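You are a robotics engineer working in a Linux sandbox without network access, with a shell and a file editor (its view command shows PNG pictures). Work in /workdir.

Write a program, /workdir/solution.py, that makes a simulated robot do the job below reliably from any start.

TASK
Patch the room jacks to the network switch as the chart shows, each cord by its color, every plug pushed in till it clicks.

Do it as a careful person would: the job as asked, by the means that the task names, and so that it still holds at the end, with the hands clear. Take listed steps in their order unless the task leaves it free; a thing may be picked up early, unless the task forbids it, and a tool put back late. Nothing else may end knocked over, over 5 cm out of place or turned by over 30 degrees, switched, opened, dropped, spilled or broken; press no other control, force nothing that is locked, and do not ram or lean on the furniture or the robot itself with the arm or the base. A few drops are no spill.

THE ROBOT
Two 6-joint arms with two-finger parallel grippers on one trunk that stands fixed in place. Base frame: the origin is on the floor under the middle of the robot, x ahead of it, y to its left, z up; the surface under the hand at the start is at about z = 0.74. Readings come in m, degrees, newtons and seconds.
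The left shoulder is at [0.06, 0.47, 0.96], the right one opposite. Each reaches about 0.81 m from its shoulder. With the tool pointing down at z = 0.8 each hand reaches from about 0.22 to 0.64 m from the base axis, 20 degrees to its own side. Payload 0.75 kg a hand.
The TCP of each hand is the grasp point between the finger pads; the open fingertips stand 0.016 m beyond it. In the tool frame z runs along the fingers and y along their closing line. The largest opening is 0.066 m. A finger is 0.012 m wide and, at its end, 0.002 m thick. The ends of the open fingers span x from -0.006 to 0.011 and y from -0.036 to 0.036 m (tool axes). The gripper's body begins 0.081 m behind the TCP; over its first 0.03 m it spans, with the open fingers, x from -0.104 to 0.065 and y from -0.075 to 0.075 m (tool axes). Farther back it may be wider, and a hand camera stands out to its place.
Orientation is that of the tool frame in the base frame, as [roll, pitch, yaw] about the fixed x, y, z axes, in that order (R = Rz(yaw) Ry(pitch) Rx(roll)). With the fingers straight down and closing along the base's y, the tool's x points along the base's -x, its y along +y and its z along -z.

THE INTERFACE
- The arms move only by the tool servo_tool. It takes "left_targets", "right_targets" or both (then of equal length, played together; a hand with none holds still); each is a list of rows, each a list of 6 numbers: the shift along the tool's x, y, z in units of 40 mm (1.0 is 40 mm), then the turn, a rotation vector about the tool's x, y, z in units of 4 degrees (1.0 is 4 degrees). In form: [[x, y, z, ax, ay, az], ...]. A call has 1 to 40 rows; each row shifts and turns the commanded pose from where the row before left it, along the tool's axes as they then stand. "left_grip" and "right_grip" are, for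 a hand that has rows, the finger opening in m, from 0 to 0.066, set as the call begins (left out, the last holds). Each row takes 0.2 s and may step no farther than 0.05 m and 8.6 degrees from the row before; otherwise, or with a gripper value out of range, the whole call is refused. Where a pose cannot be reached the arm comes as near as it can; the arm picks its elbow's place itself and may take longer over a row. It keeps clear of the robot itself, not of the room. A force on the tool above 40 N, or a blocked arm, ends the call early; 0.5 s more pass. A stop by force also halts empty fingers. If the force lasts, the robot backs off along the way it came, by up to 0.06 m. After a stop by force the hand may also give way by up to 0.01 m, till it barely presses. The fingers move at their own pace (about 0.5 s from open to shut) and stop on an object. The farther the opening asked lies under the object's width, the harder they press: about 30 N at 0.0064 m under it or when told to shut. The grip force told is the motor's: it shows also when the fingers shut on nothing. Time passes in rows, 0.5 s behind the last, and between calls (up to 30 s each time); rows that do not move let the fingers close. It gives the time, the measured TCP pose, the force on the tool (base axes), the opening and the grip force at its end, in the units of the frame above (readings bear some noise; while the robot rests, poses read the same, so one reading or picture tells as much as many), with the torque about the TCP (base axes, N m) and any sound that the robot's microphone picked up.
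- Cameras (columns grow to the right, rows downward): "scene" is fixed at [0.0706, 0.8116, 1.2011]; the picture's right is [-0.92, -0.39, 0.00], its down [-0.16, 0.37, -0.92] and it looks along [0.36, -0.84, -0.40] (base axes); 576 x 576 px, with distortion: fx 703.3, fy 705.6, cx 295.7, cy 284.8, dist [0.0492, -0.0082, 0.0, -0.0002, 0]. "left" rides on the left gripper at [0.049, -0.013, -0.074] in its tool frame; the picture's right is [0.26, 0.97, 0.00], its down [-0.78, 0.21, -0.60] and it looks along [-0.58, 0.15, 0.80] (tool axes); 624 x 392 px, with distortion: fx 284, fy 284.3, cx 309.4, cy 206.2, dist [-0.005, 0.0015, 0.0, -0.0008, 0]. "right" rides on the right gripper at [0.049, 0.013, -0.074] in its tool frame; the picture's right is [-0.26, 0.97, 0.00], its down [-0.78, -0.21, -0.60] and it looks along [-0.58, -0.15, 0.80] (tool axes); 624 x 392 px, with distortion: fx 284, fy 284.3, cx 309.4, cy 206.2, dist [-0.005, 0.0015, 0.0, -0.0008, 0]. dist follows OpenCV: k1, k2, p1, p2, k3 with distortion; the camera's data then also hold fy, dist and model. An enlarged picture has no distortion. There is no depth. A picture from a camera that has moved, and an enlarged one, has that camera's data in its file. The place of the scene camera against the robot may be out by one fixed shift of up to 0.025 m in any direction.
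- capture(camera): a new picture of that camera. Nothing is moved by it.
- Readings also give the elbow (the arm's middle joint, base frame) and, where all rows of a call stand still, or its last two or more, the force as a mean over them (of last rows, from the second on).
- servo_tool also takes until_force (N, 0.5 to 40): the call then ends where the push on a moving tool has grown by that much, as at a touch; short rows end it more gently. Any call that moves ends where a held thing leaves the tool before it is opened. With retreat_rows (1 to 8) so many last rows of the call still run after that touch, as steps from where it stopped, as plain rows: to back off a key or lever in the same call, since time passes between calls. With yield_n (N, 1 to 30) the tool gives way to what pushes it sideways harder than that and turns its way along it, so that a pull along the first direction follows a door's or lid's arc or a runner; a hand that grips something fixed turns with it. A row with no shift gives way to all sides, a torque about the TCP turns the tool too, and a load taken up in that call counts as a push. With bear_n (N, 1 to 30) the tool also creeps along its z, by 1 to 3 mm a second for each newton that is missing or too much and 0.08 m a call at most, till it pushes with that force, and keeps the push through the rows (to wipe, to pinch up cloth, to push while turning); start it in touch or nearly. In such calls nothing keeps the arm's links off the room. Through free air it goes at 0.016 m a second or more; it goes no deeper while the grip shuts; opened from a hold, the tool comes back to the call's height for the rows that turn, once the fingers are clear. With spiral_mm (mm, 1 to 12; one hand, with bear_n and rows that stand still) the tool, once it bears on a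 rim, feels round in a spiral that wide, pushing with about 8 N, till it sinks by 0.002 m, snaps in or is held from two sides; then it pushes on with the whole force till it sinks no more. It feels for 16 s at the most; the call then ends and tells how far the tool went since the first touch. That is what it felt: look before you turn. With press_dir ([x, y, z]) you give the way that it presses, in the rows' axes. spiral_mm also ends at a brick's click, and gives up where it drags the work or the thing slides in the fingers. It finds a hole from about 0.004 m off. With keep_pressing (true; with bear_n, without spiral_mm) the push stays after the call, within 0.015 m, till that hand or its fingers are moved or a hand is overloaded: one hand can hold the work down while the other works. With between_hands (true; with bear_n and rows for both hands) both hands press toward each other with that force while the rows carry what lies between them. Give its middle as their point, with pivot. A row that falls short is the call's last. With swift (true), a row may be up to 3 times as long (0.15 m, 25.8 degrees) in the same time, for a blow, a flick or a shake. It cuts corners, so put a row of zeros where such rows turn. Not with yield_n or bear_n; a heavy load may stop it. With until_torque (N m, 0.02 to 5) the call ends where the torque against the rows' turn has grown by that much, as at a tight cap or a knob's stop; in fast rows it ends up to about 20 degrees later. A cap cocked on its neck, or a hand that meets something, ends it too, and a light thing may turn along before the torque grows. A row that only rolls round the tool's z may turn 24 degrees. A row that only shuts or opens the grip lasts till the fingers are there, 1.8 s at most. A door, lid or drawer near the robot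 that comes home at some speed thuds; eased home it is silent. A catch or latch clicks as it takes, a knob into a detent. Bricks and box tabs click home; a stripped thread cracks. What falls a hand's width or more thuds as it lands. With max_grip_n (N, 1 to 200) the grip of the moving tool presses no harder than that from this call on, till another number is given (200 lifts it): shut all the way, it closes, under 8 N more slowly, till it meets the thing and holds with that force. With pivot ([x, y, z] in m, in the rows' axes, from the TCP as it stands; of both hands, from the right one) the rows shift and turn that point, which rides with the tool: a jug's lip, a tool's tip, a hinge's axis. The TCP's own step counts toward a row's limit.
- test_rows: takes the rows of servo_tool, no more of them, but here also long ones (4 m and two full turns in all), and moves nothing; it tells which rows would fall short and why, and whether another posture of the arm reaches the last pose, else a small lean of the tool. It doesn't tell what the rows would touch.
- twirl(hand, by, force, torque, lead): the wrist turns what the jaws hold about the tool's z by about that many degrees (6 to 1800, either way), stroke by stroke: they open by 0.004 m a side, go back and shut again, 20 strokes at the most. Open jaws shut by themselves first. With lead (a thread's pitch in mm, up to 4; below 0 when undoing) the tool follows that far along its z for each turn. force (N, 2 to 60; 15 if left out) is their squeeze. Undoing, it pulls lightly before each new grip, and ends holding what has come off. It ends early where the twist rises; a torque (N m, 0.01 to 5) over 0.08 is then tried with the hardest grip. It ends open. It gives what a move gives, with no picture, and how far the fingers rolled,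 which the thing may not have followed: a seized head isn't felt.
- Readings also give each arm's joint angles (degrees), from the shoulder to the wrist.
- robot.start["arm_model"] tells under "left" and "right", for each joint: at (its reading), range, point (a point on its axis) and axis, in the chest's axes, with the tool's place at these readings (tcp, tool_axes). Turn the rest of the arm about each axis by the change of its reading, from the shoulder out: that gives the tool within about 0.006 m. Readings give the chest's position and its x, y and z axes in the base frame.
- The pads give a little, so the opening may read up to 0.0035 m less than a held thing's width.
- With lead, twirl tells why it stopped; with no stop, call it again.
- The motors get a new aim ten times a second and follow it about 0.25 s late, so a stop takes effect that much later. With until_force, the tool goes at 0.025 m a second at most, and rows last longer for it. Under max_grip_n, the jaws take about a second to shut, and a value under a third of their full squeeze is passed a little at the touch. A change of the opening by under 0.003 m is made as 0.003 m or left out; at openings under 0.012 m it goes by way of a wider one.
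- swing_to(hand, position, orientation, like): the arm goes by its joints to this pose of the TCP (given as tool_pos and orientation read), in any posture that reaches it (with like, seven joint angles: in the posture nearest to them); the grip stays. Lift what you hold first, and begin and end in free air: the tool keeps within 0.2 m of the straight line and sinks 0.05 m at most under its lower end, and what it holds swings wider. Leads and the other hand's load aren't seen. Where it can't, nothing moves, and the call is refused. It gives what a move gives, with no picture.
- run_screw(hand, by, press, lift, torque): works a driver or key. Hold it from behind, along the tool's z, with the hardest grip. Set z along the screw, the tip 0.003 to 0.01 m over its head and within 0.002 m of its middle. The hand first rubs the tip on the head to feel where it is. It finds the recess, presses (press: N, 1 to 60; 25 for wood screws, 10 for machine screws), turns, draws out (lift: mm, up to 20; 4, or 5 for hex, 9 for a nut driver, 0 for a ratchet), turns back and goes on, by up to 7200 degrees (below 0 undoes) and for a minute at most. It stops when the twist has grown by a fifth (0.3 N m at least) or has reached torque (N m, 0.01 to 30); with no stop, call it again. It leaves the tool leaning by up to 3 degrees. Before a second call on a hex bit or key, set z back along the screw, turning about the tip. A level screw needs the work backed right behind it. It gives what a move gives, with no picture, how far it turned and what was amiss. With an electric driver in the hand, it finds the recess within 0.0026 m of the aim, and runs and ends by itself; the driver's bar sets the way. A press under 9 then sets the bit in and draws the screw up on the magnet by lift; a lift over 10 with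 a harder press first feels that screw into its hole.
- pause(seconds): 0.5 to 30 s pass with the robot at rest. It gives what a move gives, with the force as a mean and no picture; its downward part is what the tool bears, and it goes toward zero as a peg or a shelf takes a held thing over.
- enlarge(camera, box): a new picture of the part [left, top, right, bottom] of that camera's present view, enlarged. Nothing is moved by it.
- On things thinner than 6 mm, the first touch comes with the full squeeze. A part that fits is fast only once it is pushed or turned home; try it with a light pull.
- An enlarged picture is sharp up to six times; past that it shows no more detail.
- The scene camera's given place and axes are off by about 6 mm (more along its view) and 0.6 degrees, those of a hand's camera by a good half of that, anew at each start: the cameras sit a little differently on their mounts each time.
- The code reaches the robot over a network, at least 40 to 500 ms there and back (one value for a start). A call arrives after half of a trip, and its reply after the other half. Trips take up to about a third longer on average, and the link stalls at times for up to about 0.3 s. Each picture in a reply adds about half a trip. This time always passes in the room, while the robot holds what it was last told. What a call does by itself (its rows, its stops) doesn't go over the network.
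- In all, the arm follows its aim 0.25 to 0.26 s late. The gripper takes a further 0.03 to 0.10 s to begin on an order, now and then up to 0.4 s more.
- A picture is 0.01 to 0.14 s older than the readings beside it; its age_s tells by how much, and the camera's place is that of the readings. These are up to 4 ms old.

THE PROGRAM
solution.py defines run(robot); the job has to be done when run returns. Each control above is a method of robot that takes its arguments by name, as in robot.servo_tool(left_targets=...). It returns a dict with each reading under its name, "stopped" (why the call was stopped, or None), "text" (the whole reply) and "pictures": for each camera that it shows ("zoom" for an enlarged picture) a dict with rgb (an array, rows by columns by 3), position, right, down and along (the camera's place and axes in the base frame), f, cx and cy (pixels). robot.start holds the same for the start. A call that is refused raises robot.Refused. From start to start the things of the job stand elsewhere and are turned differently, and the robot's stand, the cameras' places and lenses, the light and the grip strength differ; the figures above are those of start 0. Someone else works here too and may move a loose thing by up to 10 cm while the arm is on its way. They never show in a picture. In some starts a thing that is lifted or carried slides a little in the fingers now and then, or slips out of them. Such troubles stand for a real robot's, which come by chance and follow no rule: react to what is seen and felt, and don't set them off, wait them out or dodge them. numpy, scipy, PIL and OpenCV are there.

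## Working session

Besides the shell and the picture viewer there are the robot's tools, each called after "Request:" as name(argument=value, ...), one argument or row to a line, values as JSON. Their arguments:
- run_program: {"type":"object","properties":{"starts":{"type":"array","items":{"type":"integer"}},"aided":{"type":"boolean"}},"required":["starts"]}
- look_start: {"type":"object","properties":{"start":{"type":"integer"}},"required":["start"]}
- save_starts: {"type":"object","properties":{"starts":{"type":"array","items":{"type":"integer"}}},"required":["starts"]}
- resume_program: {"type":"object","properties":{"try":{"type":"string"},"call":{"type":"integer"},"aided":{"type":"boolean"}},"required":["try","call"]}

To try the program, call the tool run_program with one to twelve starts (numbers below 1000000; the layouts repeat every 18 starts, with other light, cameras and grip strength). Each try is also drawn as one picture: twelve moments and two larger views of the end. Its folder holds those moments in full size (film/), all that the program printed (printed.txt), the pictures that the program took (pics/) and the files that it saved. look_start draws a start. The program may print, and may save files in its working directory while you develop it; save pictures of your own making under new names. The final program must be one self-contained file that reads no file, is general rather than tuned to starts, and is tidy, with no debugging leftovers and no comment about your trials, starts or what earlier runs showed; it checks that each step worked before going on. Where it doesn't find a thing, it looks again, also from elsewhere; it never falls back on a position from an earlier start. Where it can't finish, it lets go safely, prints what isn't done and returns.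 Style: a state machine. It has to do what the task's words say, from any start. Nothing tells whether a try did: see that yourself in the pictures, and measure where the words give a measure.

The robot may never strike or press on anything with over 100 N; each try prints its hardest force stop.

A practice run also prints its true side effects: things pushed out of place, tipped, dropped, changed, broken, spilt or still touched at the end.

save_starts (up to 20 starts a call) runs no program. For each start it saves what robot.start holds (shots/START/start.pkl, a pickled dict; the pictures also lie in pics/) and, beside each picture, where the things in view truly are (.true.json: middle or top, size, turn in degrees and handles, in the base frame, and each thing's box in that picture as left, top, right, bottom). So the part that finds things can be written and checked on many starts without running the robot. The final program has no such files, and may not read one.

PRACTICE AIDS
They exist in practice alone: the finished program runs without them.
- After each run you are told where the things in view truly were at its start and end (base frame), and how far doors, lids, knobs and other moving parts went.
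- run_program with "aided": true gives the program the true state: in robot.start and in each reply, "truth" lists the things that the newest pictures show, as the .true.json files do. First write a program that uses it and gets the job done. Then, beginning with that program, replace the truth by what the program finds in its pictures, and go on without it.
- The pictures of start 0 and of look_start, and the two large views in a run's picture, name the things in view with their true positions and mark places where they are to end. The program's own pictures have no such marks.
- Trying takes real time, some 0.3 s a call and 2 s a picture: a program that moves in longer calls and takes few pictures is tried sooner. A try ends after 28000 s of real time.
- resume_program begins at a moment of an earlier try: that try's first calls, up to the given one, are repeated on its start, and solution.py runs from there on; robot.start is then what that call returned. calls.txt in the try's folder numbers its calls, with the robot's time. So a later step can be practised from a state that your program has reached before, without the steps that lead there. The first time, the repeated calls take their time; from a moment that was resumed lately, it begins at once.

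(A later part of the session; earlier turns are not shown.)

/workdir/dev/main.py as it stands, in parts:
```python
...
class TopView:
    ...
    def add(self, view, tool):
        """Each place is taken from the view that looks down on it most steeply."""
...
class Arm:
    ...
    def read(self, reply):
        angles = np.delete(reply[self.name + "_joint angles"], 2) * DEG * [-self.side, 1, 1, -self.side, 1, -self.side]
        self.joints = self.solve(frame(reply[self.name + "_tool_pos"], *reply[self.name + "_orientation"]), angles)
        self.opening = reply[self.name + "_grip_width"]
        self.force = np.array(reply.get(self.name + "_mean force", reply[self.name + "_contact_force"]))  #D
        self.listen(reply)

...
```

```bash
cd /workdir && cat src/10_geometry.py src/30_arm.py
```

```text
import copy
import itertools
from collections import namedtuple

import cv2
import numpy as np
from scipy.ndimage import gaussian_filter1d
from scipy.spatial.transform import Rotation

MM = 0.001
DEG = np.pi / 180
TABLE_Z = 0.74
COLOURS = ("blue", "red", "green", "yellow")

# Panel frame: origin on the front faces, midway along the row of jacks; x into the jacks, z up.
ROOM_JACKS = 175 * MM - 30 * MM * np.arange(6)
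SWITCH_JACKS = -55 * MM - 30 * MM * np.arange(5)
JACK_Y = np.concatenate([ROOM_JACKS, SWITCH_JACKS])
JACK_HALF = np.array([6.5, 4.53]) * MM
JACK_Z = TABLE_Z + 50 * MM
ALL_JACKS = range(len(JACK_Y))
BOX_BOTTOM, BOX_TOP, BOX_DEPTH, BOX_MARGIN = -30.3 * MM, 39.5 * MM, 75 * MM, 23 * MM
PLATE = np.array([[-10 * MM, -235 * MM, TABLE_Z - JACK_Z], [85 * MM, 235 * MM, BOX_BOTTOM]])
SEATED_DEPTH = 11.8 * MM
TABLE_DEPTH = 0.25

# Plug frame: origin where the nose meets the boot; x toward the tip, z toward the contacts.
NOSE = np.array([[0, -6.02, -4.23], [13.17, 6.02, 4.23]]) * MM
BOOT = np.array([[-23.8, -7.0, -6.38], [0, 7.0, 6.38]]) * MM
CONE = np.array([[-36.4, -4.2, -4.2], [-23.8, 4.2, 4.2]]) * MM
CONE_RADII, CORD_RADIUS = np.array([2.87, 4.76]) * MM, 2.3 * MM
NOSE_ROUNDING, BOOT_ROUNDING = 0.54 * MM, 1.96 * MM
CONTACT_X, CONTACT_Y = np.array([8.92, 12.76]) * MM, np.linspace(-3.54, 3.54, 8) * MM

PLUG_BODY = np.array([[CONE[0, 0], *BOOT[0, 1:]], [NOSE[1, 0], *BOOT[1, 1:]]])
LYING_Z = TABLE_Z + BOOT[1, 2]
CORD_LENGTH = 0.48

# A finger in tool axes, y counted outward from its pad.
TIP_FRONT = np.array([0, -0.1, 16]) * MM
TIP_BACK = np.array([9.6, -0.1, 16]) * MM
BETWEEN_TIPS = (TIP_FRONT + TIP_BACK) / 2 * [1, 0, 1]
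FINGER_RIDGE = np.array([-16, 4.4, -30]) * MM
FINGER_ROOT = np.array([-20, 6, -48]) * MM
FINGER_PARTS = (
    np.array([[0, -0.1, 16], [9.8, -0.1, 16], [10.2, 2.5, 16], [0, 2.5, 16], [-16, 4.4, -30],
              [20, 5.4, -30], [21, 24, -28], [-16, 24, -28]]) * MM,
    np.array([[-16, 4.4, -30], [20, 5.4, -30], [21, 33, -24], [-16, 33, -24], [-20, 6, -62],
              [20, 8.4, -62], [20, 52, -62], [-20, 52, -62], [20, 46, -34], [-20, 46, -34]]) * MM,
)


# ---------------------------------------------------------------- frames

def frame(position=(0, 0, 0), roll=0.0, pitch=0.0, yaw=0.0):
    """A 4 x 4 pose from a position and fixed-axis angles in degrees."""
    pose = np.eye(4)
    pose[:3, :3] = Rotation.from_euler("xyz", [roll, pitch, yaw], degrees=True).as_matrix()
    pose[:3, 3] = position
    return pose


def from_vector(vector):
    pose = np.eye(4)
    pose[:3, :3] = Rotation.from_rotvec(vector[3:]).as_matrix()
    pose[:3, 3] = vector[:3]
    return pose


def to_vector(pose):
    return np.concatenate([pose[:3, 3], Rotation.from_matrix(pose[:3, :3]).as_rotvec()])


def inverse(pose):
    result = np.eye(4)
    result[:3, :3] = pose[:3, :3].T
    result[:3, 3] = -pose[:3, :3].T @ pose[:3, 3]
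    return result


def apply(pose, points):
    return np.asarray(points) @ pose[:3, :3].T + pose[:3, 3]


def shifted(pose, shift):
    result = pose.copy()
    result[:3, 3] += shift
    return result


def unit(vectors):
    return vectors / (np.linalg.norm(vectors, axis=-1, keepdims=True) + 1e-12)


def heading(pose):
    return np.arctan2(pose[1, 0], pose[0, 0]) / DEG


def roll_of(pose):
    return np.arctan2(pose[2, 1], pose[2, 2]) / DEG


def pitch_of(pose):
    return -np.arcsin(np.clip(pose[2, 0], -1, 1)) / DEG


def wrap(degrees):
    return (degrees + 180) % 360 - 180


def ramp(values, low, high):
    return np.clip((values - low) / (high - low), 0, 1)


def grid(*axes):
    return np.stack(np.meshgrid(*axes, indexing="ij"), -1).reshape(-1, len(axes))


def corners(box):
    return grid(*np.asarray(box).T)


def slopes(function, place):
    """The function's derivatives by each coordinate of the place, one a row."""
    here = function(place)
    return np.array([(function(place + 1e-5 * axis) - here) / 1e-5 for axis in np.eye(len(place))])


def spread(shift_mm, turn_degrees):
    """Standard deviations of a pose: three shifts, then three turns."""
    return np.concatenate([np.ones(3) * shift_mm * MM, np.ones(3) * turn_degrees * DEG])


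def behind_box(eye, points, box):
    """Which points the box hides from the eye."""
    sight = points - eye + 1e-12
    near, far = (box[0] - eye) / sight, (box[1] - eye) / sight
    enter, leave = np.minimum(near, far).max(-1), np.maximum(near, far).min(-1)
    return (enter < leave) & (enter < 0.997) & (leave > 0)


def distance_to_box(points, box):
    """Each point's distance from the box; below 0 inside of it."""
    beyond = abs(points - box.mean(0)) - (box[1] - box[0]) / 2
    return np.linalg.norm(np.maximum(beyond, 0), axis=-1) + np.minimum(beyond.max(-1), 0)


def distance(first, second):
    return np.linalg.norm(first[:3, 3] - second[:3, 3])


def camera_pose(picture):
    u, _, v = np.linalg.svd(np.column_stack([picture["right"], picture["down"], picture["along"]]))
    pose = np.eye(4)
    pose[:3, :3], pose[:3, 3] = u @ v, picture["position"]
    return pose


def finger_points(points, side, opening):
    return (points + [0, opening / 2, 0]) * [1, side, 1]




# ---------------------------------------------------------------- arms

UPPER_ARM, FOREARM, HAND = np.array([0.0596, 0, 0.3]), 0.3, 0.2
JOINT_LOW = np.array([-172, -100, 16, -140, 10, -170]) * DEG
JOINT_HIGH = np.array([172, 68.5, 172, 140, 122, 170]) * DEG
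JOINT_STIFFNESS = np.array([155, 220, 400, 52, 120, 30])
# The arm's weight is shared by elbow, wrist and TCP. Sag and loaded play are per metre of its lever.
WEIGHT_SHARES = np.array([0.157, 0.572, 0.271])
JOINT_SAG = np.array([0, 3.11, 1.59, 6.95, 3.58, 0]) * DEG
JOINT_PLAY = np.array([0.147, 0.429, 0.514, 0.08, 0.172, 0.085]) * DEG
LOADED_PLAY = np.array([0, 1.593, -0.545, 0, 0, 0]) * DEG
LEAST_JOINT_STEP = 0.025 * DEG
FINGERS_DOWN = np.diag([-1.0, 1.0, -1.0, 1.0])
WIDE_OPEN = 66 * MM


class Setback(Exception):
    """A step didn't work out."""


class Snag(Setback):
    """The hand, or what it holds, is caught on something."""


def leaning(position, yaw=0.0, pitch=0.0):
    """A tool pose with the fingers down, leaning by the pitch toward the heading given as yaw."""
    return frame(position, 0, -pitch, yaw) @ FINGERS_DOWN


def facing(tool):
    """The heading of a tool pose, as leaning takes it."""
    return np.arctan2(-tool[0, 1], tool[1, 1]) / DEG


def turn_y(angle):
    return np.array([[np.cos(angle), 0, np.sin(angle)], [0, 1, 0], [-np.sin(angle), 0, np.cos(angle)]])


def turn_z(angle):
    return np.array([[np.cos(angle), -np.sin(angle), 0], [np.sin(angle), np.cos(angle), 0], [0, 0, 1]])


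def joint_margin(joints):
    return np.minimum(joints - JOINT_LOW, JOINT_HIGH - joints).min() / DEG


class Arm:
    """An arm with its hand camera. Poses are true ones: its readings, less their known errors."""

    def __init__(self, robot, name):
        self.robot, self.name, self.side = robot, name, 1 if name == "left" else -1
        start = robot.start
        self.shoulder = np.add(start["chest position"], start["arm_model"][name]["point"][1]).round(2)
        self.errors, self.clicked = np.zeros(12), False
        self.read(start)
        self.command = self.joints + self.slack(self.joints)[0]
        picture = start["pictures"][name]
        self.mount = inverse(self.forward(self.joints)) @ camera_pose(picture)
        self.cast = View(picture, self.mount, self.opening).finger_cast()
        self.mount = inverse(fit_fingers([self.view_of(picture)])[0]) @ self.mount
        self.lens = self.view_of(picture)

    def read(self, reply):
        angles = np.delete(reply[self.name + "_joint angles"], 2) * DEG * [-self.side, 1, 1, -self.side, 1, -self.side]
        self.joints = self.solve(frame(reply[self.name + "_tool_pos"], *reply[self.name + "_orientation"]), angles)
        self.opening = reply[self.name + "_grip_width"]
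        self.force = np.array(reply.get(self.name + "_mean force", reply[self.name + "_contact_force"]))  #D
        self.listen(reply)

    def listen(self, reply):
        heard = [line for line in reply["text"].splitlines() if line.startswith("heard")]
        self.clicked |= any("snap" in line or "click" in line for line in heard)
        return reply

    # ---- kinematics

    def forward(self, joints):
        base = turn_z(joints[0])
        forearm = base @ turn_y(joints[1] + joints[2])
        pose = np.eye(4)
        pose[:3, :3] = forearm @ turn_z(joints[3]) @ turn_y(joints[4]) @ turn_z(joints[5])
        pose[:3, 3] = self.shoulder + base @ turn_y(joints[1]) @ UPPER_ARM + FOREARM * forearm[:, 2] + HAND * pose[:3, 2]
        return pose

    def wrist(self, pose):
        return pose[:3, 3] - HAND * pose[:3, 2] - self.shoulder

    def solve(self, pose, like=None):
        """The joint angles of a pose as it is read, with the wrist bent down or nearest to the given angles."""
        wrist = self.wrist(pose)
        upper, crank = np.linalg.norm(UPPER_ARM), np.arctan2(UPPER_ARM[0], UPPER_ARM[2])
        bend = np.arccos(np.clip((wrist @ wrist - upper ** 2 - FOREARM ** 2) / (2 * upper * FOREARM), -1, 1))
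        waist = np.arctan2(wrist[1], wrist[0])
        lift = np.arctan2(np.hypot(*wrist[:2]), wrist[2]) - np.arctan2(FOREARM * np.sin(bend), upper + FOREARM * np.cos(bend))
        hand = (turn_z(waist) @ turn_y(lift + bend)).T @ pose[:3, :3]
        joints = np.array([waist, lift - crank, bend + crank, np.arctan2(hand[1, 2], hand[0, 2]),
                           np.arccos(np.clip(hand[2, 2], -1, 1)), np.arctan2(hand[2, 1], -hand[2, 0])])
        if like is None:
            return joints
        flipped = joints * [1, 1, 1, 1, -1, 1] + [0, 0, 0, np.pi, 0, np.pi]
        return like + min((wrap((each - like) / DEG) * DEG for each in (joints, flipped)), key=np.linalg.norm)

    def pose_at(self, joints, errors):
        return self.forward(joints + errors[:6]) @ from_vector(errors[6:])

    def joints_for(self, pose, like=None):
        like = None if like is None else like + self.errors[:6]
        return self.solve(pose @ inverse(from_vector(self.errors[6:])), like) - self.errors[:6]

    @property
    def pose(self):
        return self.pose_at(self.joints, self.errors)

    def margin(self, poses):
        """How far, in degrees, the joints stay within their ranges at all of the poses."""
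        return joint_margin(np.array([self.joints_for(pose) for pose in poses]))

    def slack(self, joints):
        """How far each joint hangs behind its command by weight, and how far friction lets it trail besides."""
        def height(angles):
            pose = self.forward(angles)
            return WEIGHT_SHARES @ [(turn_y(angles[1]) @ UPPER_ARM)[2], self.wrist(pose)[2], pose[2, 3]]

        levers = slopes(height, joints)
        return JOINT_SAG * levers, JOINT_PLAY + LOADED_PLAY * abs(levers)

    def track(self, start, goals, step):
        """Joint angles that take the TCP along straight lines through the goals, the wrist turning evenly."""
        track = [start]
        for goal in goals:
            start, end = track[-1], self.joints_for(goal, track[-1])
            if abs(end - start).max() > 25 * DEG:
                end = self.joints_for(goal)
            origin = self.pose_at(start, self.errors)[:3, 3]
            count = int(np.ceil(max(np.linalg.norm(goal[:3, 3] - origin) / step, abs(end - start).max() / DEG / 7, 1)))
            for share in np.arange(1, count + 1) / count:
                between = start + share * (end - start)
                pose = self.pose_at(between, self.errors)
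                pose[:3, 3] = origin + share * (goal[:3, 3] - origin)
                track.append(self.joints_for(pose, between))
        return np.array(track)

    # ---- moving

    def play(self, commands, grip=None):
        """Sends the arm through these commands (joint angles), a row each. Tells whether all of them ran."""
        poses = [self.forward(joints) for joints in [self.command, *commands]]
        rows = []
        for before, after in zip(poses, poses[1:]):
            change = to_vector(inverse(before) @ after)
            count = int(max(1, np.ceil(np.linalg.norm(change[:3]) / 0.048), np.ceil(np.linalg.norm(change[3:]) / DEG / 8.4)))
            between = [before @ from_vector(change * k / count) for k in range(count + 1)]
            rows += [(to_vector(inverse(a) @ b) / spread(40, 4)).round(6).tolist() for a, b in zip(between, between[1:])]
        options = {} if grip is None else {self.name + "_grip": float(grip)}
        for first in range(0, len(rows), 40):
            reply = self.robot.servo_tool(**{self.name + "_targets": rows[first:first + 40]}, **options)
            self.read(reply)
            if reply["stopped"] or "out of reach" in reply["text"]:
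                self.command = self.joints + (0 if reply["stopped"] else self.slack(self.joints)[0])
                return False
        self.command = self.solve(poses[-1], self.joints)
        return True

    def travel(self, *goals, step=30 * MM, free=True, grip=None):
        """Moves along straight lines through the goals, each joint led by its sag and its play.
        At the end the play is taken out of the command again, so that the arm doesn't creep on."""
        origin, reached, way, commands = self.pose, self.joints, np.zeros(6), []
        for joints in self.track(self.joints, goals, step)[1:]:
            moving = abs(joints - reached) > LEAST_JOINT_STEP
            new_way = np.where(moving, np.sign(joints - reached), way)
            sag, play = self.slack(joints)
            if step <= 10 * MM and (new_way != way).any():
                commands.append(reached + sag + 0.85 * new_way * play)
            way, reached = new_way, np.where(moving, joints, reached)
            commands.append(np.minimum(reached + sag + way * play, JOINT_HIGH + 1.4 * DEG))
        if not self.play(commands + commands[-1:] * 2 + [reached + sag], grip):
            raise Snag(f"the {self.name} arm's move was cut short")
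        note("   travel", self.name, "miss", ((self.pose - goals[-1])[:3, 3] / MM).round(1), "lag", ((self.joints - reached) / DEG).round(2), self.force.round())  #D
        if free:
            # After a short move the model knows the arm's place about as well as a reading does.
            doubt = distance(origin, goals[-1]) / (60 * MM) + distance(self.pose, goals[-1]) / (4 * MM)
            self.joints = reached + min(1.0, 0.2 + doubt) * (self.joints - reached)
            self.command = self.joints + sag

    def press(self, goals, forces):
        """Pushes at each goal in turn with its force (base axes). The joints are unequally soft, so each is led
        by its own share of the load: a command that only lay deeper would also push sideways."""
        joints, commands = self.joints, []
        for goal, force in zip(goals, forces):
            before, joints = joints, self.joints_for(goal, joints)
            ahead = self.joints_for(shifted(goal, MM * unit(force)), joints) - before
            sag, play = self.slack(joints)
            load = slopes(lambda angles: self.forward(angles)[:3, 3] @ force, joints)
            commands.append(joints + sag + np.clip(ahead / LEAST_JOINT_STEP, -1, 1) * play + load / JOINT_STIFFNESS)
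        return self.play(commands + commands[-1:] * 3)

    def relax(self):
        return self.play([self.joints + self.slack(self.joints)[0]] * 3)

    def grip(self, opening):
        self.play([self.command] * 4, opening)

    # ---- looking

    def view_of(self, picture):
        return View(picture, self.mount, self.opening, self.cast)

    def look(self):
        return self.view_of(self.listen(self.robot.capture(camera=self.name))["pictures"][self.name])

    def look_closely(self, points):
        """An enlarged view of the points (tool frame)."""
        view = self.lens
        pixels = view.project(points)
        low, high = np.maximum(pixels.min(0), 0), np.minimum(pixels.max(0), view.size)
        size = view.size * np.clip(((high - low) / view.size).max(), 1 / 6, 1)
        corner = np.clip((low + high - size) / 2, 0, view.size - size)
        box = [int(round(value)) for value in (*corner, *(corner + size))]
        return self.view_of(self.listen(self.robot.enlarge(camera=self.name, box=box))["pictures"]["zoom"])


class Calibration:
    """Learns the panel's place and each arm's reading errors from what the hand cameras see."""

    ARM_SPREAD = np.concatenate([np.full(6, 2 * DEG), spread(4, 1.5)])

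    def __init__(self, arms, panel):
        self.arms = arms
        self.state = np.concatenate([panel[:2, 3], [heading(panel) * DEG], np.zeros(24)])
        self.covariance = np.diag(np.concatenate([[0.1, 0.1, 10 * DEG], self.ARM_SPREAD, self.ARM_SPREAD]) ** 2)
        self.last_joints = {arm: arm.joints for arm in arms}

    @staticmethod
    def panel_in(state):
        return frame((state[0], state[1], JACK_Z), yaw=state[2] / DEG)

    @property
    def panel(self):
        return self.panel_in(self.state)

    def learn_panel(self, arm, seen, middle, deviations):
        """Takes in the panel's pose in the tool frame, as it was seen around the middle (panel frame)."""
        self.learn(arm, lambda tool, panel: to_vector(inverse(panel @ frame(middle)) @ tool @ seen @ frame(middle)), deviations)

    def learn_height(self, arm, seen):
        """Takes in the pose, in the tool frame, of a plug that lies on the table."""
        self.learn(arm, lambda tool, _: apply(tool @ seen, BOOT.mean(0))[2:] - LYING_Z, np.array([3 * MM]))

    def learn(self, arm, misfit_of, deviations):
        first = 3 + 12 * self.arms.index(arm)
        own = slice(first, first + 12)

        def misfit(state):
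            return misfit_of(arm.pose_at(arm.joints, state[own]), self.panel_in(state))

        note("   calib misfit", arm.name, (misfit(self.state) / spread(1, 1)[:len(deviations)]).round(1))  #D
        moved = min(1.0, np.linalg.norm(arm.joints - self.last_joints[arm]) / (30 * DEG))
        self.last_joints[arm] = arm.joints
        self.covariance[own, own] += moved * np.diag((0.07 * self.ARM_SPREAD) ** 2)
        state = self.state
        for _ in range(2):
            jacobian = slopes(misfit, state).T
            doubt = jacobian @ self.covariance @ jacobian.T + np.diag(deviations ** 2)
            gain = self.covariance @ jacobian.T @ np.linalg.inv(doubt)
            state = self.state - gain @ (misfit(state) + jacobian @ (self.state - state))
        self.state, self.covariance = state, self.covariance - gain @ jacobian @ self.covariance
        for index, each in enumerate(self.arms):
            each.errors = state[3 + 12 * index:15 + 12 * index]
```

```bash
cd /workdir && cat > tmp/lint.py <<'EOF'
import ast, sys, builtins, collections, re
src = open(sys.argv[1]).read()
tree = ast.parse(src)
loads = collections.Counter(); attrs = collections.Counter(); attr_stores = collections.Counter()
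for n in ast.walk(tree):
    if isinstance(n, ast.Name) and isinstance(n.ctx, ast.Load): loads[n.id] += 1
    if isinstance(n, ast.Attribute):
        (attrs if isinstance(n.ctx, ast.Load) else attr_stores)[n.attr] += 1
top = set()
for n in tree.body:
    if isinstance(n, (ast.FunctionDef, ast.ClassDef)):
        if n.name in top: print("redefined", n.name)
        top.add(n.name)
    elif isinstance(n, ast.Assign):
        for t in n.targets:
            for m in ast.walk(t):
                if isinstance(m, ast.Name):
                    if m.id in top: print("redefined", m.id)
                    top.add(m.id)
    elif isinstance(n, (ast.Import, ast.ImportFrom)):
        for a in n.names: top.add((a.asname or a.name).split('.')[0])
for name in sorted(top):
    if not loads[name]: print("unused top", name)
for c in tree.body:
    if isinstance(c, ast.ClassDef):
        for f in c.body:
            if isinstance(f, ast.FunctionDef) and not f.name.startswith('__') and not attrs[f.name]: print("unused method", c.name, f.name)
for a in attr_stores:
    if not attrs[a]: print("attr never read", a)
def funcs(node):
    for n in node.body:
        if isinstance(n, ast.FunctionDef): yield n
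        elif isinstance(n, ast.ClassDef): yield from funcs(n)
for f in funcs(tree):
    st, ld, args = set(), set(), set()
    for n in ast.walk(f):
        if isinstance(n, ast.Name): (ld if isinstance(n.ctx, ast.Load) else st).add(n.id)
        elif isinstance(n, ast.arg): args.add(n.arg)
        elif isinstance(n, ast.FunctionDef) and n is not f: st.add(n.name)
        elif isinstance(n, ast.ExceptHandler) and n.name: st.add(n.name)
    for n in sorted((st | args) - ld - {'_', 'self'}): print("unused local", f.name, n, f.lineno)
    for n in sorted(ld - st - args - top - set(dir(builtins))): print("UNDEFINED", f.name, n, f.lineno)
# parameters with defaults that no call ever passes
calls = collections.defaultdict(list)
for n in ast.walk(tree):
    if isinstance(n, ast.Call):
        name = n.func.id if isinstance(n.func, ast.Name) else n.func.attr if isinstance(n.func, ast.Attribute) else None
        calls[name].append(n)
for f in funcs(tree):
    names = [a.arg for a in f.args.args if a.arg != 'self']
    for k, a in enumerate(names):
        if k >= len(names) - len(f.args.defaults) and f.name != '__init__':
            if not any(len(c.args) > k or any(isinstance(x, ast.Starred) for x in c.args) or any(kw.arg in (a, None) for kw in c.keywords) for c in calls[f.name]):
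                print("default never overridden", f.name, a, f.lineno)
print("longest line", max(len(l) for l in src.splitlines()), "lines", len(src.splitlines()), "over 140:", sum(len(l) > 140 for l in src.splitlines()))
for m in re.finditer(r"\n\n\n\n+", src): print("blank run at line", src[:m.start()].count("\n") + 1)
EOF
cat src/*.py | grep -v '#D$' > tmp/final.py && python3 tmp/lint.py tmp/final.py
```

```text
unused top run
unused local fit_pose _count 304
default never overridden sight_panel wide 1932
longest line 150 lines 2427 over 140: 12
```

```bash
cd /workdir && sed -n 1,430p src/20_view.py
```

```text
# ---------------------------------------------------------------- pictures

class View:
    """A hand camera's picture. It projects points that are given in that hand's tool frame."""

    def __init__(self, picture, mount, opening, cast=(0.0, 0.0)):
        self.matrix = np.array([[picture["f"], 0, picture["cx"]],
                                [0, picture.get("fy", picture["f"]), picture["cy"]], [0, 0, 1]])
        self.rgb = np.ascontiguousarray(picture["rgb"])
        if np.any(picture.get("dist", 0)):
            self.rgb = cv2.undistort(self.rgb, self.matrix, np.array(picture["dist"], float))
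        self.size = np.array(self.rgb.shape[1::-1])
        self.focal, self.mount, self.opening = picture["f"], mount, opening
        smooth = cv2.GaussianBlur(self.rgb.astype(np.float32), (0, 0), 0.7) + 3
        self.tone = np.sqrt(smooth)
        self.bright = self.tone.max(2)
        self.warm = np.log(smooth[..., 0] / smooth[..., 1]) - np.float32(cast[0])
        self.sallow = np.log(smooth[..., 1] / smooth[..., 2]) - np.float32(cast[1])
        self.maps = {}
        self.clear = np.pad(np.ones(self.size[::-1] - 4, np.float32), 2)
        self.hide(finger_points(part, side, opening) for side in (1, -1) for part in FINGER_PARTS)

    def hide(self, parts):
        """Marks what lies behind these convex parts (their corners in the tool frame) as out of sight."""
        mask = np.zeros(self.rgb.shape[:2], np.uint8)
        for part in parts:
            cv2.fillConvexPoly(mask, cv2.convexHull(self.project(part).round().astype(np.int32)), 1)
        margin = 2 * int(1 + 0.003 * self.focal) + 1
        self.clear = self.clear * (1 - cv2.dilate(mask, np.ones((margin, margin), np.uint8)))

    def finger_cast(self):
        """The camera's colour cast, as the black fingers show it."""
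        inner = (cv2.erode(1 - self.clear, np.ones((25, 25), np.uint8)) > 0) & (self.bright < 9)
        red, green, blue = self.rgb[inner].mean(0) + 3
        return np.log(red / green), np.log(green / blue)

    def project(self, points):
        local = apply(inverse(self.mount), points)
        pixels = local[..., :2] / np.maximum(local[..., 2:], 4 * MM)
        return np.clip(pixels * np.diag(self.matrix)[:2] + self.matrix[:2, 2], -30000, 30000)

    def rays(self, pixels):
        flat = (np.asarray(pixels, float) - self.matrix[:2, 2]) / np.diag(self.matrix)[:2]
        return np.concatenate([flat, np.ones_like(flat[..., :1])], -1) @ self.mount[:3, :3].T

    def eye(self, pose):
        """The camera's place in the frame of a thing whose pose in the tool frame is given."""
        return apply(inverse(pose), self.mount[:3, 3])

    def likeness(self, name):
        """How much each pixel has a cord's colour, a nose's grey or a finger's black (0 to 1)."""
        if name not in self.maps:
            warm, sallow = self.warm, self.sallow
            hue = np.hypot(warm + 0.03, sallow + 0.02)
            self.maps[name] = {
                "red": lambda: ramp(warm, 0.3, 0.55) * ramp(sallow, 0.55, 0.4),
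                "green": lambda: ramp(warm, -0.05, -0.25) * ramp(sallow, 0.05, 0.2),
                "blue": lambda: ramp(warm + sallow, -0.2, -0.5) * ramp(sallow, -0.05, -0.2),
                "yellow": lambda: ramp(sallow, 0.45, 0.7) * ramp(abs(warm - 0.15), 0.3, 0.2),
                "grey": lambda: ramp(hue, 0.26, 0.13) * ramp(self.bright, 6.0, 7.5),
                "black": lambda: ramp(hue, 0.3, 0.17) * ramp(self.bright, 9.0, 7.5),
            }[name]().astype(np.float32)
        return self.maps[name]

    def cords(self, colours):
        """1 where the picture shows something of these colours that is as thick as a cord."""
        coloured = np.maximum.reduce([self.likeness(colour) for colour in colours]) > 0.5
        size = 2 * int(0.5 + 0.004 * self.focal) + 1
        return cv2.morphologyEx(coloured.astype(np.uint8), cv2.MORPH_OPEN, np.ones((size, size), np.uint8)).astype(np.float32)

    def of_colour(self, colour):
        """This view with what lies behind cords of other colours out of sight."""
        view = copy.copy(self)
        view.clear = self.clear * (1 - cv2.dilate(self.cords(set(COLOURS) - {colour}), np.ones((3, 3), np.uint8)))
        return view


def sample(image, pixels):
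    """The image's values at any array of pixel places; 0 outside of it."""
    flat = pixels.reshape(-1, 2).astype(np.float32)
    padded = np.zeros((-(-max(len(flat), 1) // 1024) * 1024, 2), np.float32)
    padded[:len(flat)] = flat
    values = cv2.remap(image, padded.reshape(-1, 1024, 2), None, cv2.INTER_LINEAR)
    return values.reshape(-1, *image.shape[2:])[:len(flat)].reshape(*pixels.shape[:-1], *image.shape[2:])


class Edges:
    """Points on a model's edges and the way to recognise them in an image.

    kind: "step" (the image rises outward), "line" (a ridge) or "any" (a change of colour).
    """

    def __init__(self, points, tangents, outward, image, kind, least, masked=True):
        self.points, self.tangents, self.outward = points, tangents, outward
        self.image, self.kind, self.least, self.masked = image, kind, least, masked

    def normals(self, view, pose):
        pixels = view.project(apply(pose, self.points))
        along = view.project(apply(pose, self.points + 0.1 * MM * self.tangents)) - pixels
        away = view.project(apply(pose, self.points + 0.1 * MM * self.outward)) - pixels
        normals = unit(along[:, ::-1] * [1, -1])
        return pixels, normals * np.where((normals * away).sum(1) < 0, -1, 1)[:, None]

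    def search(self, view, pose, reach):
        """Looks across each edge for its place in the image: points, pixels and normals found."""
        pixels, normals = self.normals(view, pose)
        radius = max(2.0, reach * view.focal / np.linalg.norm(self.points - view.eye(pose), axis=1).mean())
        steps = np.arange(-radius - 2, radius + 2.01, 0.5)
        places = pixels[:, None] + steps[:, None] * normals[:, None]
        sideways = normals[:, None, ::-1] * [1, -1]
        profile = sum(sample(self.image, places + k * sideways) for k in (-1.5, 0, 1.5)) / 3
        if self.kind == "line":
            response = -8 * gaussian_filter1d(profile, 2.0, axis=1, order=2)
        else:
            response = 2 * gaussian_filter1d(profile, 1.4, axis=1, order=1)
        if self.kind == "any":
            response = np.linalg.norm(response, axis=2)
        usable = sample(view.clear if self.masked else np.ones_like(view.clear), places) > 0.99
        peak = np.zeros_like(usable)
        peak[:, 1:-1] = (response[:, 1:-1] >= response[:, :-2]) & (response[:, 1:-1] > response[:, 2:])
        rating = response * peak * usable * (abs(steps) <= radius) * (1 - 0.5 * (steps / (radius + 2)) ** 2)
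        best = rating.argmax(1).clip(1, len(steps) - 2)
        before, at, after = (response[np.arange(len(best)), best + k] for k in (-1, 0, 1))
        offset = steps[best] + 0.25 * (before - after) / np.minimum(before - 2 * at + after, -1e-9)
        expected = usable[:, len(steps) // 2]
        found = expected & (rating.max(1) > self.least)
        return self.points[found], (pixels + offset[:, None] * normals)[found], normals[found], expected.sum()


def straight_edges(segments, spacing):
    """Points, tangents and outward directions along (start, end, outward) segments."""
    points, tangents, outward = [], [], []
    for start, end, out in segments:
        start, end = np.asarray(start), np.asarray(end)
        count = max(3, int(np.linalg.norm(end - start) / spacing))
        points.append(start + (np.arange(count)[:, None] + 1) / (count + 1) * (end - start))
        tangents.append(np.tile(unit(end - start), (count, 1)))
        outward.append(np.tile(out, (count, 1)))
    return np.vstack(points), np.vstack(tangents), np.vstack(outward)


def fit_pose(views, outline, pose, deviations, reaches_mm, prior=None):
    """Fits a thing's pose in the tool frame to its edges.

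    outline(view, pose) lists the Edges to look for. Returns the pose, the share of the expected
    edge points that were found where the pose puts them, and their number.
    """
    prior = pose if prior is None else prior
    good = expected = 0
    for reach in reaches_mm:
        matches = [(view, *edges.search(view, pose, reach * MM))
                   for view in views for edges in outline(view, pose) if len(edges.points)]
        expected = sum(match[4] for match in matches)
        for _ in range(4):
            normal = np.diag(deviations ** -2.0)
            gradient = normal @ to_vector(inverse(prior) @ pose)
            good = 0
            for view, points, pixels, normals, _count in matches:
                to_camera = inverse(view.mount) @ pose
                local = apply(to_camera, points)
                depth = np.maximum(local[:, 2:], 4 * MM)
                error = ((view.project(apply(pose, points)) - pixels) * normals).sum(1)
                lever = np.hstack([normals, -(normals * local[:, :2]).sum(1, keepdims=True) / depth])
                lever = lever * view.focal / depth @ to_camera[:3, :3]
                jacobian = np.hstack([lever, np.cross(points, lever)])
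                scale = np.maximum(0.5, 0.25 * reach * MM * view.focal / depth[:, 0])
                weight = 0.5 / (scale ** 2 + error ** 2) * (abs(error) < 6 * scale)
                normal += jacobian.T @ (jacobian * weight[:, None])
                gradient += jacobian.T @ (weight * error)
                good += (abs(error) < np.maximum(1.0, 0.15 * MM * view.focal / depth[:, 0])).sum()
            pose = pose @ from_vector(-np.linalg.solve(normal, gradient))
    return pose, good / max(expected, 1), good


def best_shift(view, edges, pose, shifts):
    """Of the shifts (in the thing's frame), the one that lays its step edges best on the image's."""
    pixels, normals = edges.normals(view, pose)
    scale = view.focal / np.linalg.norm(edges.points - view.eye(pose), axis=1).mean()
    blur = max(0.8, 0.3 * MM * scale)
    smooth = cv2.GaussianBlur(edges.image, (0, 0), blur)
    slope = np.dstack(np.gradient(smooth)[::-1]) * (blur + 0.7)
    if edges.masked:
        slope = slope * view.clear[..., None]
    near = (abs(pixels - view.size / 2) < view.size / 2 + abs(shifts).max() * scale).all(1)
    places = view.project(apply(pose, edges.points[near] + shifts[:, None]))
    rating = np.clip((sample(slope.astype(np.float32), places) * normals[near]).sum(2) / edges.least, -1, 2).sum(1)
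    return pose @ frame(shifts[rating.argmax()])


# ---------------------------------------------------------------- fingers

def finger_edges(view, image, least):
    segments = []
    for side in (1, -1):
        front, back, ridge = finger_points(np.array([TIP_FRONT, TIP_BACK, FINGER_RIDGE]), side, view.opening)
        segments += [(front, back, (0, -side, 0.3)), (front, (front + ridge) / 2, (0, -side, 0))]
    return Edges(*straight_edges(segments, 0.8 * MM), image, "step", least, masked=False)


def fit_fingers(views):
    """Where the pictures show the fingers against where the mount puts them: a pose, and its quality."""
    shifts = grid(*[np.arange(-14, 14.1, 1.0) * MM] * 3)
    rating = np.zeros(len(shifts))
    for view in views:
        inside, outside = [], []
        for side in (1, -1):
            inside.append(finger_points(np.array([[1.5, 0.5, 15], [8.5, 0.7, 15], [5, 0.8, 14], [-1, 2, 9], [-3, 2.5, 3],
                                                  [10, 3, 9], [11, 6, 3]]) * MM, side, view.opening))
            outside.append(finger_points(np.array([[0, -1.5, 16], [5, -1.5, 16], [9.6, -1.5, 16], [-2.5, -1, 9],
                                                   [-4.5, -0.5, 3], [12, 0, 17.5], [14.5, 4, 15], [16, 8, 11]]) * MM,
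                                         side, view.opening))
        for points, sign in ((np.vstack(inside), 1), (np.vstack(outside), -1)):
            rating += sign * sample(view.likeness("black"), view.project(points + shifts[:, None])).mean(1)
    pose = frame(shifts[(rating - np.linalg.norm(shifts, axis=1)).argmax()])
    pose, _, _ = fit_pose(views, lambda view, _: [finger_edges(view, -view.likeness("black"), 0.08)],
                          pose, spread(5, 0.1), (2.0, 1.0))
    pose, share, _ = fit_pose(views, lambda view, _: [finger_edges(view, view.bright, 0.1)],
                              pose, spread(2, 0.35), (0.6, 0.3, 0.2))
    return pose, share


# ---------------------------------------------------------------- panel

def jack_corners(jack):
    half = JACK_HALF * [[1, -1], [-1, -1], [-1, 1], [1, 1]]
    return np.column_stack([np.zeros(4), JACK_Y[jack] + half[:, 0], half[:, 1]])


def box_of(jacks):
    return np.array([[0, jacks[-1] - BOX_MARGIN, BOX_BOTTOM], [BOX_DEPTH, jacks[0] + BOX_MARGIN, BOX_TOP]])


def jack_edges(view, jacks, spacing=1.0 * MM):
    segments = []
    for jack in jacks:
        quad = jack_corners(jack)
        segments += [(quad[k], quad[(k + 1) % 4], out)
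                     for k, out in enumerate([(0, 0, -1), (0, -1, 0), (0, 0, 1), (0, 1, 0)])]
    return Edges(*straight_edges(segments, spacing), view.bright, "step", 0.35)


def panel_outline(view, empty_jacks):
    """The openings of the empty jacks, the lines between the jacks and the boxes' lower edges."""
    found = [jack_edges(view, empty_jacks)]
    for row, sign, lines in ((ROOM_JACKS, -1, ROOM_JACKS[1:] + 15 * MM), (SWITCH_JACKS, 1, SWITCH_JACKS[1:] + 15 * MM)):
        upright = [((0, y, -10 * MM), (0, y, 31 * MM), (0, 1, 0)) for y in lines]
        found.append(Edges(*straight_edges(upright, 2 * MM), sign * view.tone[..., 1], "line", 0.15))
        lower = [((0, row[0] + 18 * MM, BOX_BOTTOM), (0, row[-1] - 18 * MM, BOX_BOTTOM), (0, 0, 1))]
        found.append(Edges(*straight_edges(lower, 4 * MM), view.tone[..., 2], "step", 0.25))
    return found


def jack_outline(jack, empty_jacks):
    """The panel's outline in the frame of one of its jacks."""
    def outline(view, _):
        found = panel_outline(view, empty_jacks)
        for edges in found:
            edges.points = edges.points - [0, JACK_Y[jack], 0]
        return found
    return outline


def match_jack(view, pose, wide):
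    """The jack's pose, shifted along the face onto a dark opening with a light rim, and its rating (up to 1)."""
    edges = jack_edges(view, [0], 1.5 * MM)
    rim = edges.points - [0, JACK_Y[0], 0] + 0.5 * MM * edges.outward
    inside = grid([0], np.linspace(-5.7, 5.7, 7), np.linspace(-3.7, 3.7, 5)) * MM
    steps = np.arange(-wide, wide + 0.1 * MM, 0.5 * MM)
    shifts = grid([0], steps, steps)
    rim, inside = (view.project(apply(pose, points + shifts[:, None])) for points in (rim, inside))
    rim_clear, inside_clear = (sample(view.clear, pixels) > 0.99 for pixels in (rim, inside))
    dark = np.sort(sample(view.bright, inside) * inside_clear, axis=1)[:, -2:].mean(1, keepdims=True)
    light = ramp(sample(view.bright, rim) / np.maximum(dark, 1), 1.0, 1.35) * rim_clear * (inside_clear.mean(1, keepdims=True) > 0.25)
    rating = light.sum(1) / np.maximum(rim_clear.sum(1), 0.6 * rim.shape[1])
    best = (rating + 0.1 * light.mean(1) - 5 * np.linalg.norm(shifts, axis=1)).argmax()
    return pose @ frame(shifts[best]), rating[best]


def middle_in_sight(view, pose):
    """The middle of the jacks that the view shows, in the panel's frame."""
    jacks = JACK_Y[:, None] * [0, 1, 0]
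    return np.average(jacks, axis=0, weights=sample(view.clear, view.project(apply(pose, jacks))) + 1e-6)


def dark_spots(view, tool):
    """Where dark spots of a jack's size and shape lie, if they are at the jacks' height (base frame)."""
    eye, places = apply(tool, view.mount[:3, 3]), []
    for level in (4.5, 5.2, 6.0, 7.0, 8.0, 9.5):
        _, _, stats, centres = cv2.connectedComponentsWithStats((view.bright < level).astype(np.uint8), connectivity=4)
        for (_, _, width, height, area), centre in zip(stats[1:], centres[1:]):
            ray = view.rays(centre) @ tool[:3, :3].T
            if area < 12 or area < 0.5 * width * height or ray[2] > -0.15 or ray[0] < 0.2:
                continue
            place = eye + ray * (JACK_Z - eye[2]) / ray[2]
            opening = view.project(apply(inverse(tool), place + jack_corners(0) - [0, JACK_Y[0], 0]))
            if (0.45 < area / cv2.contourArea(opening.astype(np.float32)) < 1.7
                    and all(np.linalg.norm(place - other) > 5 * MM for other in places)):
                places.append(place)
    return np.array(places)


def even_rows(places):
    """The longest rows of places that are spaced like jacks, each from left to right."""
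    rows = []
    for first, second in itertools.permutations(range(len(places)), 2):
        step = places[second] - places[first]
        if 22 * MM < np.linalg.norm(step) < 40 * MM and -step[1] > abs(step[0]):
            row = [first, second]
            while True:
                distances = np.linalg.norm(places - (2 * places[row[-1]] - places[row[-2]]), axis=1)
                if distances.min() > 5 * MM:
                    break
                row.append(distances.argmin())
            rows.append(row)
    return [places[row] for row in rows if len(row) >= 3 and not any(set(row) < set(other) for other in rows)]


def panel_from_row(view, tool, places, row):
    """The panel's pose in the tool frame, given that the places are those of a row of its jacks."""
    eye = apply(tool, view.mount[:3, 3])
    step = (places[-1] - places[0]) / (len(row) - 1)
    middle = eye + (places.mean(0) - eye) * 30 * MM / np.linalg.norm(step)
    pose = inverse(tool) @ frame(middle, yaw=np.arctan2(step[0], -step[1]) / DEG) @ frame((0, -row.mean(), 0))
    model = np.column_stack([0 * row, row, 0 * row])
    pixels = view.project(apply(inverse(tool), places))
    weights = 1 / spread(30, (4, 4, 20))

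    def misfit(change):
        return np.concatenate([(view.project(apply(pose @ from_vector(change), model)) - pixels).ravel(), change * weights])

    for _ in range(5):
        pose = pose @ from_vector(-np.linalg.lstsq(slopes(misfit, np.zeros(6)).T, misfit(np.zeros(6)), rcond=None)[0])
    return pose


def dark_jacks(view, pose):
    """For each jack: 1 if it shows as a dark opening, -1 if it doesn't, 0 if it is out of sight."""
    offsets = np.array([[0, 0, 0], [0, 3, 0], [0, -3, 0], [0, 10.5, 0], [0, -10.5, 0], [0, 0, -9]]) * MM
    pixels = view.project(apply(pose, JACK_Y[:, None, None] * [0, 1, 0] + offsets))
    bright = sample(view.bright, pixels)
    dark = bright[:, :3].max(1) < 0.8 * np.median(bright[:, 3:], axis=1)
    return np.where(dark, 1, -1) * (sample(view.clear, pixels).min(1) > 0.99)


def search_panel(view, tool):
    """The panel's pose in the tool frame if the view shows enough of its jacks, else None."""
    best = (6, None)
    for places in even_rows(dark_spots(view, tool)):
        below = view.project(apply(inverse(tool), places - [0, 0, 13 * MM]))
        row = SWITCH_JACKS if sample(view.likeness("blue"), below).mean() > 0.5 else ROOM_JACKS
        for first in range(len(row) - len(places) + 1):
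            pose = panel_from_row(view, tool, places, row[first:first + len(places)])
            pose, share, _ = fit_pose([view], lambda view, _: panel_outline(view, range(len(JACK_Y))),
                                      pose, spread(15, 4), (3, 2, 1.2, 0.6, 0.3))
            jacks = dark_jacks(view, pose)
            rating = jacks.sum() + share
            note("   panel?", len(places), first, rpy(tool @ pose), round(share, 2), jacks)  #D
            if share > 0.6 and rating > best[0] and (jacks < 0).sum() <= 1:
                best = (rating, pose)
    return best[1]


# ---------------------------------------------------------------- plugs

LEAST_CONTACT_CONTRAST = 0.008
# A plug's pose in the tool frame, the share of its outline that fits there, and how well its colours do.
Sighting = namedtuple("Sighting", "pose share rating")


def box_outline(eye, box, rounding, spacing):
    """The outline of a rounded box as the eye sees it: points, tangents and outward directions."""
    inner, segments = box + [[rounding], [-rounding]], []
    for along, first_side, second_side in itertools.product(range(3), (0, 1), (0, 1)):
        i, j = (along + 1) % 3, (along + 2) % 3
        start, end = inner[0].copy(), inner[1].copy()
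        start[i] = end[i] = inner[first_side, i]
        start[j] = end[j] = inner[second_side, j]
        sight = eye - start
        sign_i, sign_j = 2 * first_side - 1, 2 * second_side - 1
        if (sign_i * sight[i] > 0) == (sign_j * sight[j] > 0):
            continue
        out = np.zeros(3)
        out[i], out[j] = sight[j], -sight[i]
        out = unit(out) * np.sign(out[i] * sign_i + out[j] * sign_j)
        segments.append((start + rounding * out, end + rounding * out, out))
    return straight_edges(segments, spacing)


def corner_outline(eye, box, rounding):
    """The arcs at a rounded box's corners, as box_outline gives its sides."""
    inner = box + [[rounding], [-rounding]]
    sight = unit(eye - box.mean(0))
    first = unit(np.cross(sight, [0.3, 0.5, 0.8]))
    angles = np.arange(0, 360, 18)[:, None] * DEG
    outward = np.cos(angles) * first + np.sin(angles) * np.cross(sight, first)
    centres = np.where(outward > 0, inner[1], inner[0])
    sights = unit(eye - centres)
    outward = unit(outward - sights * (outward * sights).sum(1, keepdims=True))
    valid = (np.where(outward > 0, inner[1], inner[0]) == centres).all(1)
    return [part[valid] for part in (centres + rounding * outward, np.cross(sights, outward), outward)]


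def cone_outline(eye, spacing):
    """The sides of the cone behind the boot, and the rim of its end where that faces the eye."""
    out = unit(np.cross([1, 0, 0], eye))
    sides = straight_edges([([CONE[0, 0], 0, 0] + sign * out * CONE_RADII[0], [CONE[1, 0], 0, 0] + sign * out * CONE_RADII[1],
                             sign * out) for sign in (1, -1)], spacing)
    angles = np.linspace(-80, 80, int(7 * MM / spacing) if eye[0] < CONE[0, 0] else 0)[:, None] * DEG
    radial = np.sin(angles) * out + np.cos(angles) * np.cross(out, [1, 0, 0])
    rim = [CONE[0, 0], 0, 0] + CONE_RADII[0] * radial, np.cross([1, 0, 0], radial), radial
    return [np.vstack(parts) for parts in zip(sides, rim)]


def contact_outline():
    top, segments = NOSE[1, 2], []
    for y in CONTACT_Y:
        segments += [((CONTACT_X[0], y + side * 0.25 * MM, top), (CONTACT_X[1], y + side * 0.25 * MM, top), (0, side, 0))
                     for side in (1, -1)]
        segments.append(((CONTACT_X[0], y - 0.1 * MM, top), (CONTACT_X[0], y + 0.1 * MM, top), (-1, 0, 0)))
    return straight_edges(segments, 2 * MM)


def unhidden(eye, outline):
    """The part of an outline that the plug itself doesn't hide from the eye."""
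    ray = outline[0][:, None] + unit(eye - outline[0])[:, None] * np.arange(0.7, 30, 1.0)[:, None] * MM
    hidden = np.zeros(ray.shape[:2], bool)
    for box, rounding in ((BOOT, BOOT_ROUNDING), (NOSE, NOSE_ROUNDING)):
        beyond = abs(ray - box.mean(0)) - (box[1] - box[0]) / 2 + rounding
        hidden |= np.linalg.norm(np.maximum(beyond, 0), axis=2) < rounding - 0.1 * MM
    radius = np.interp(ray[..., 0], CONE[:, 0], CONE_RADII, left=CORD_RADIUS, right=0)
```

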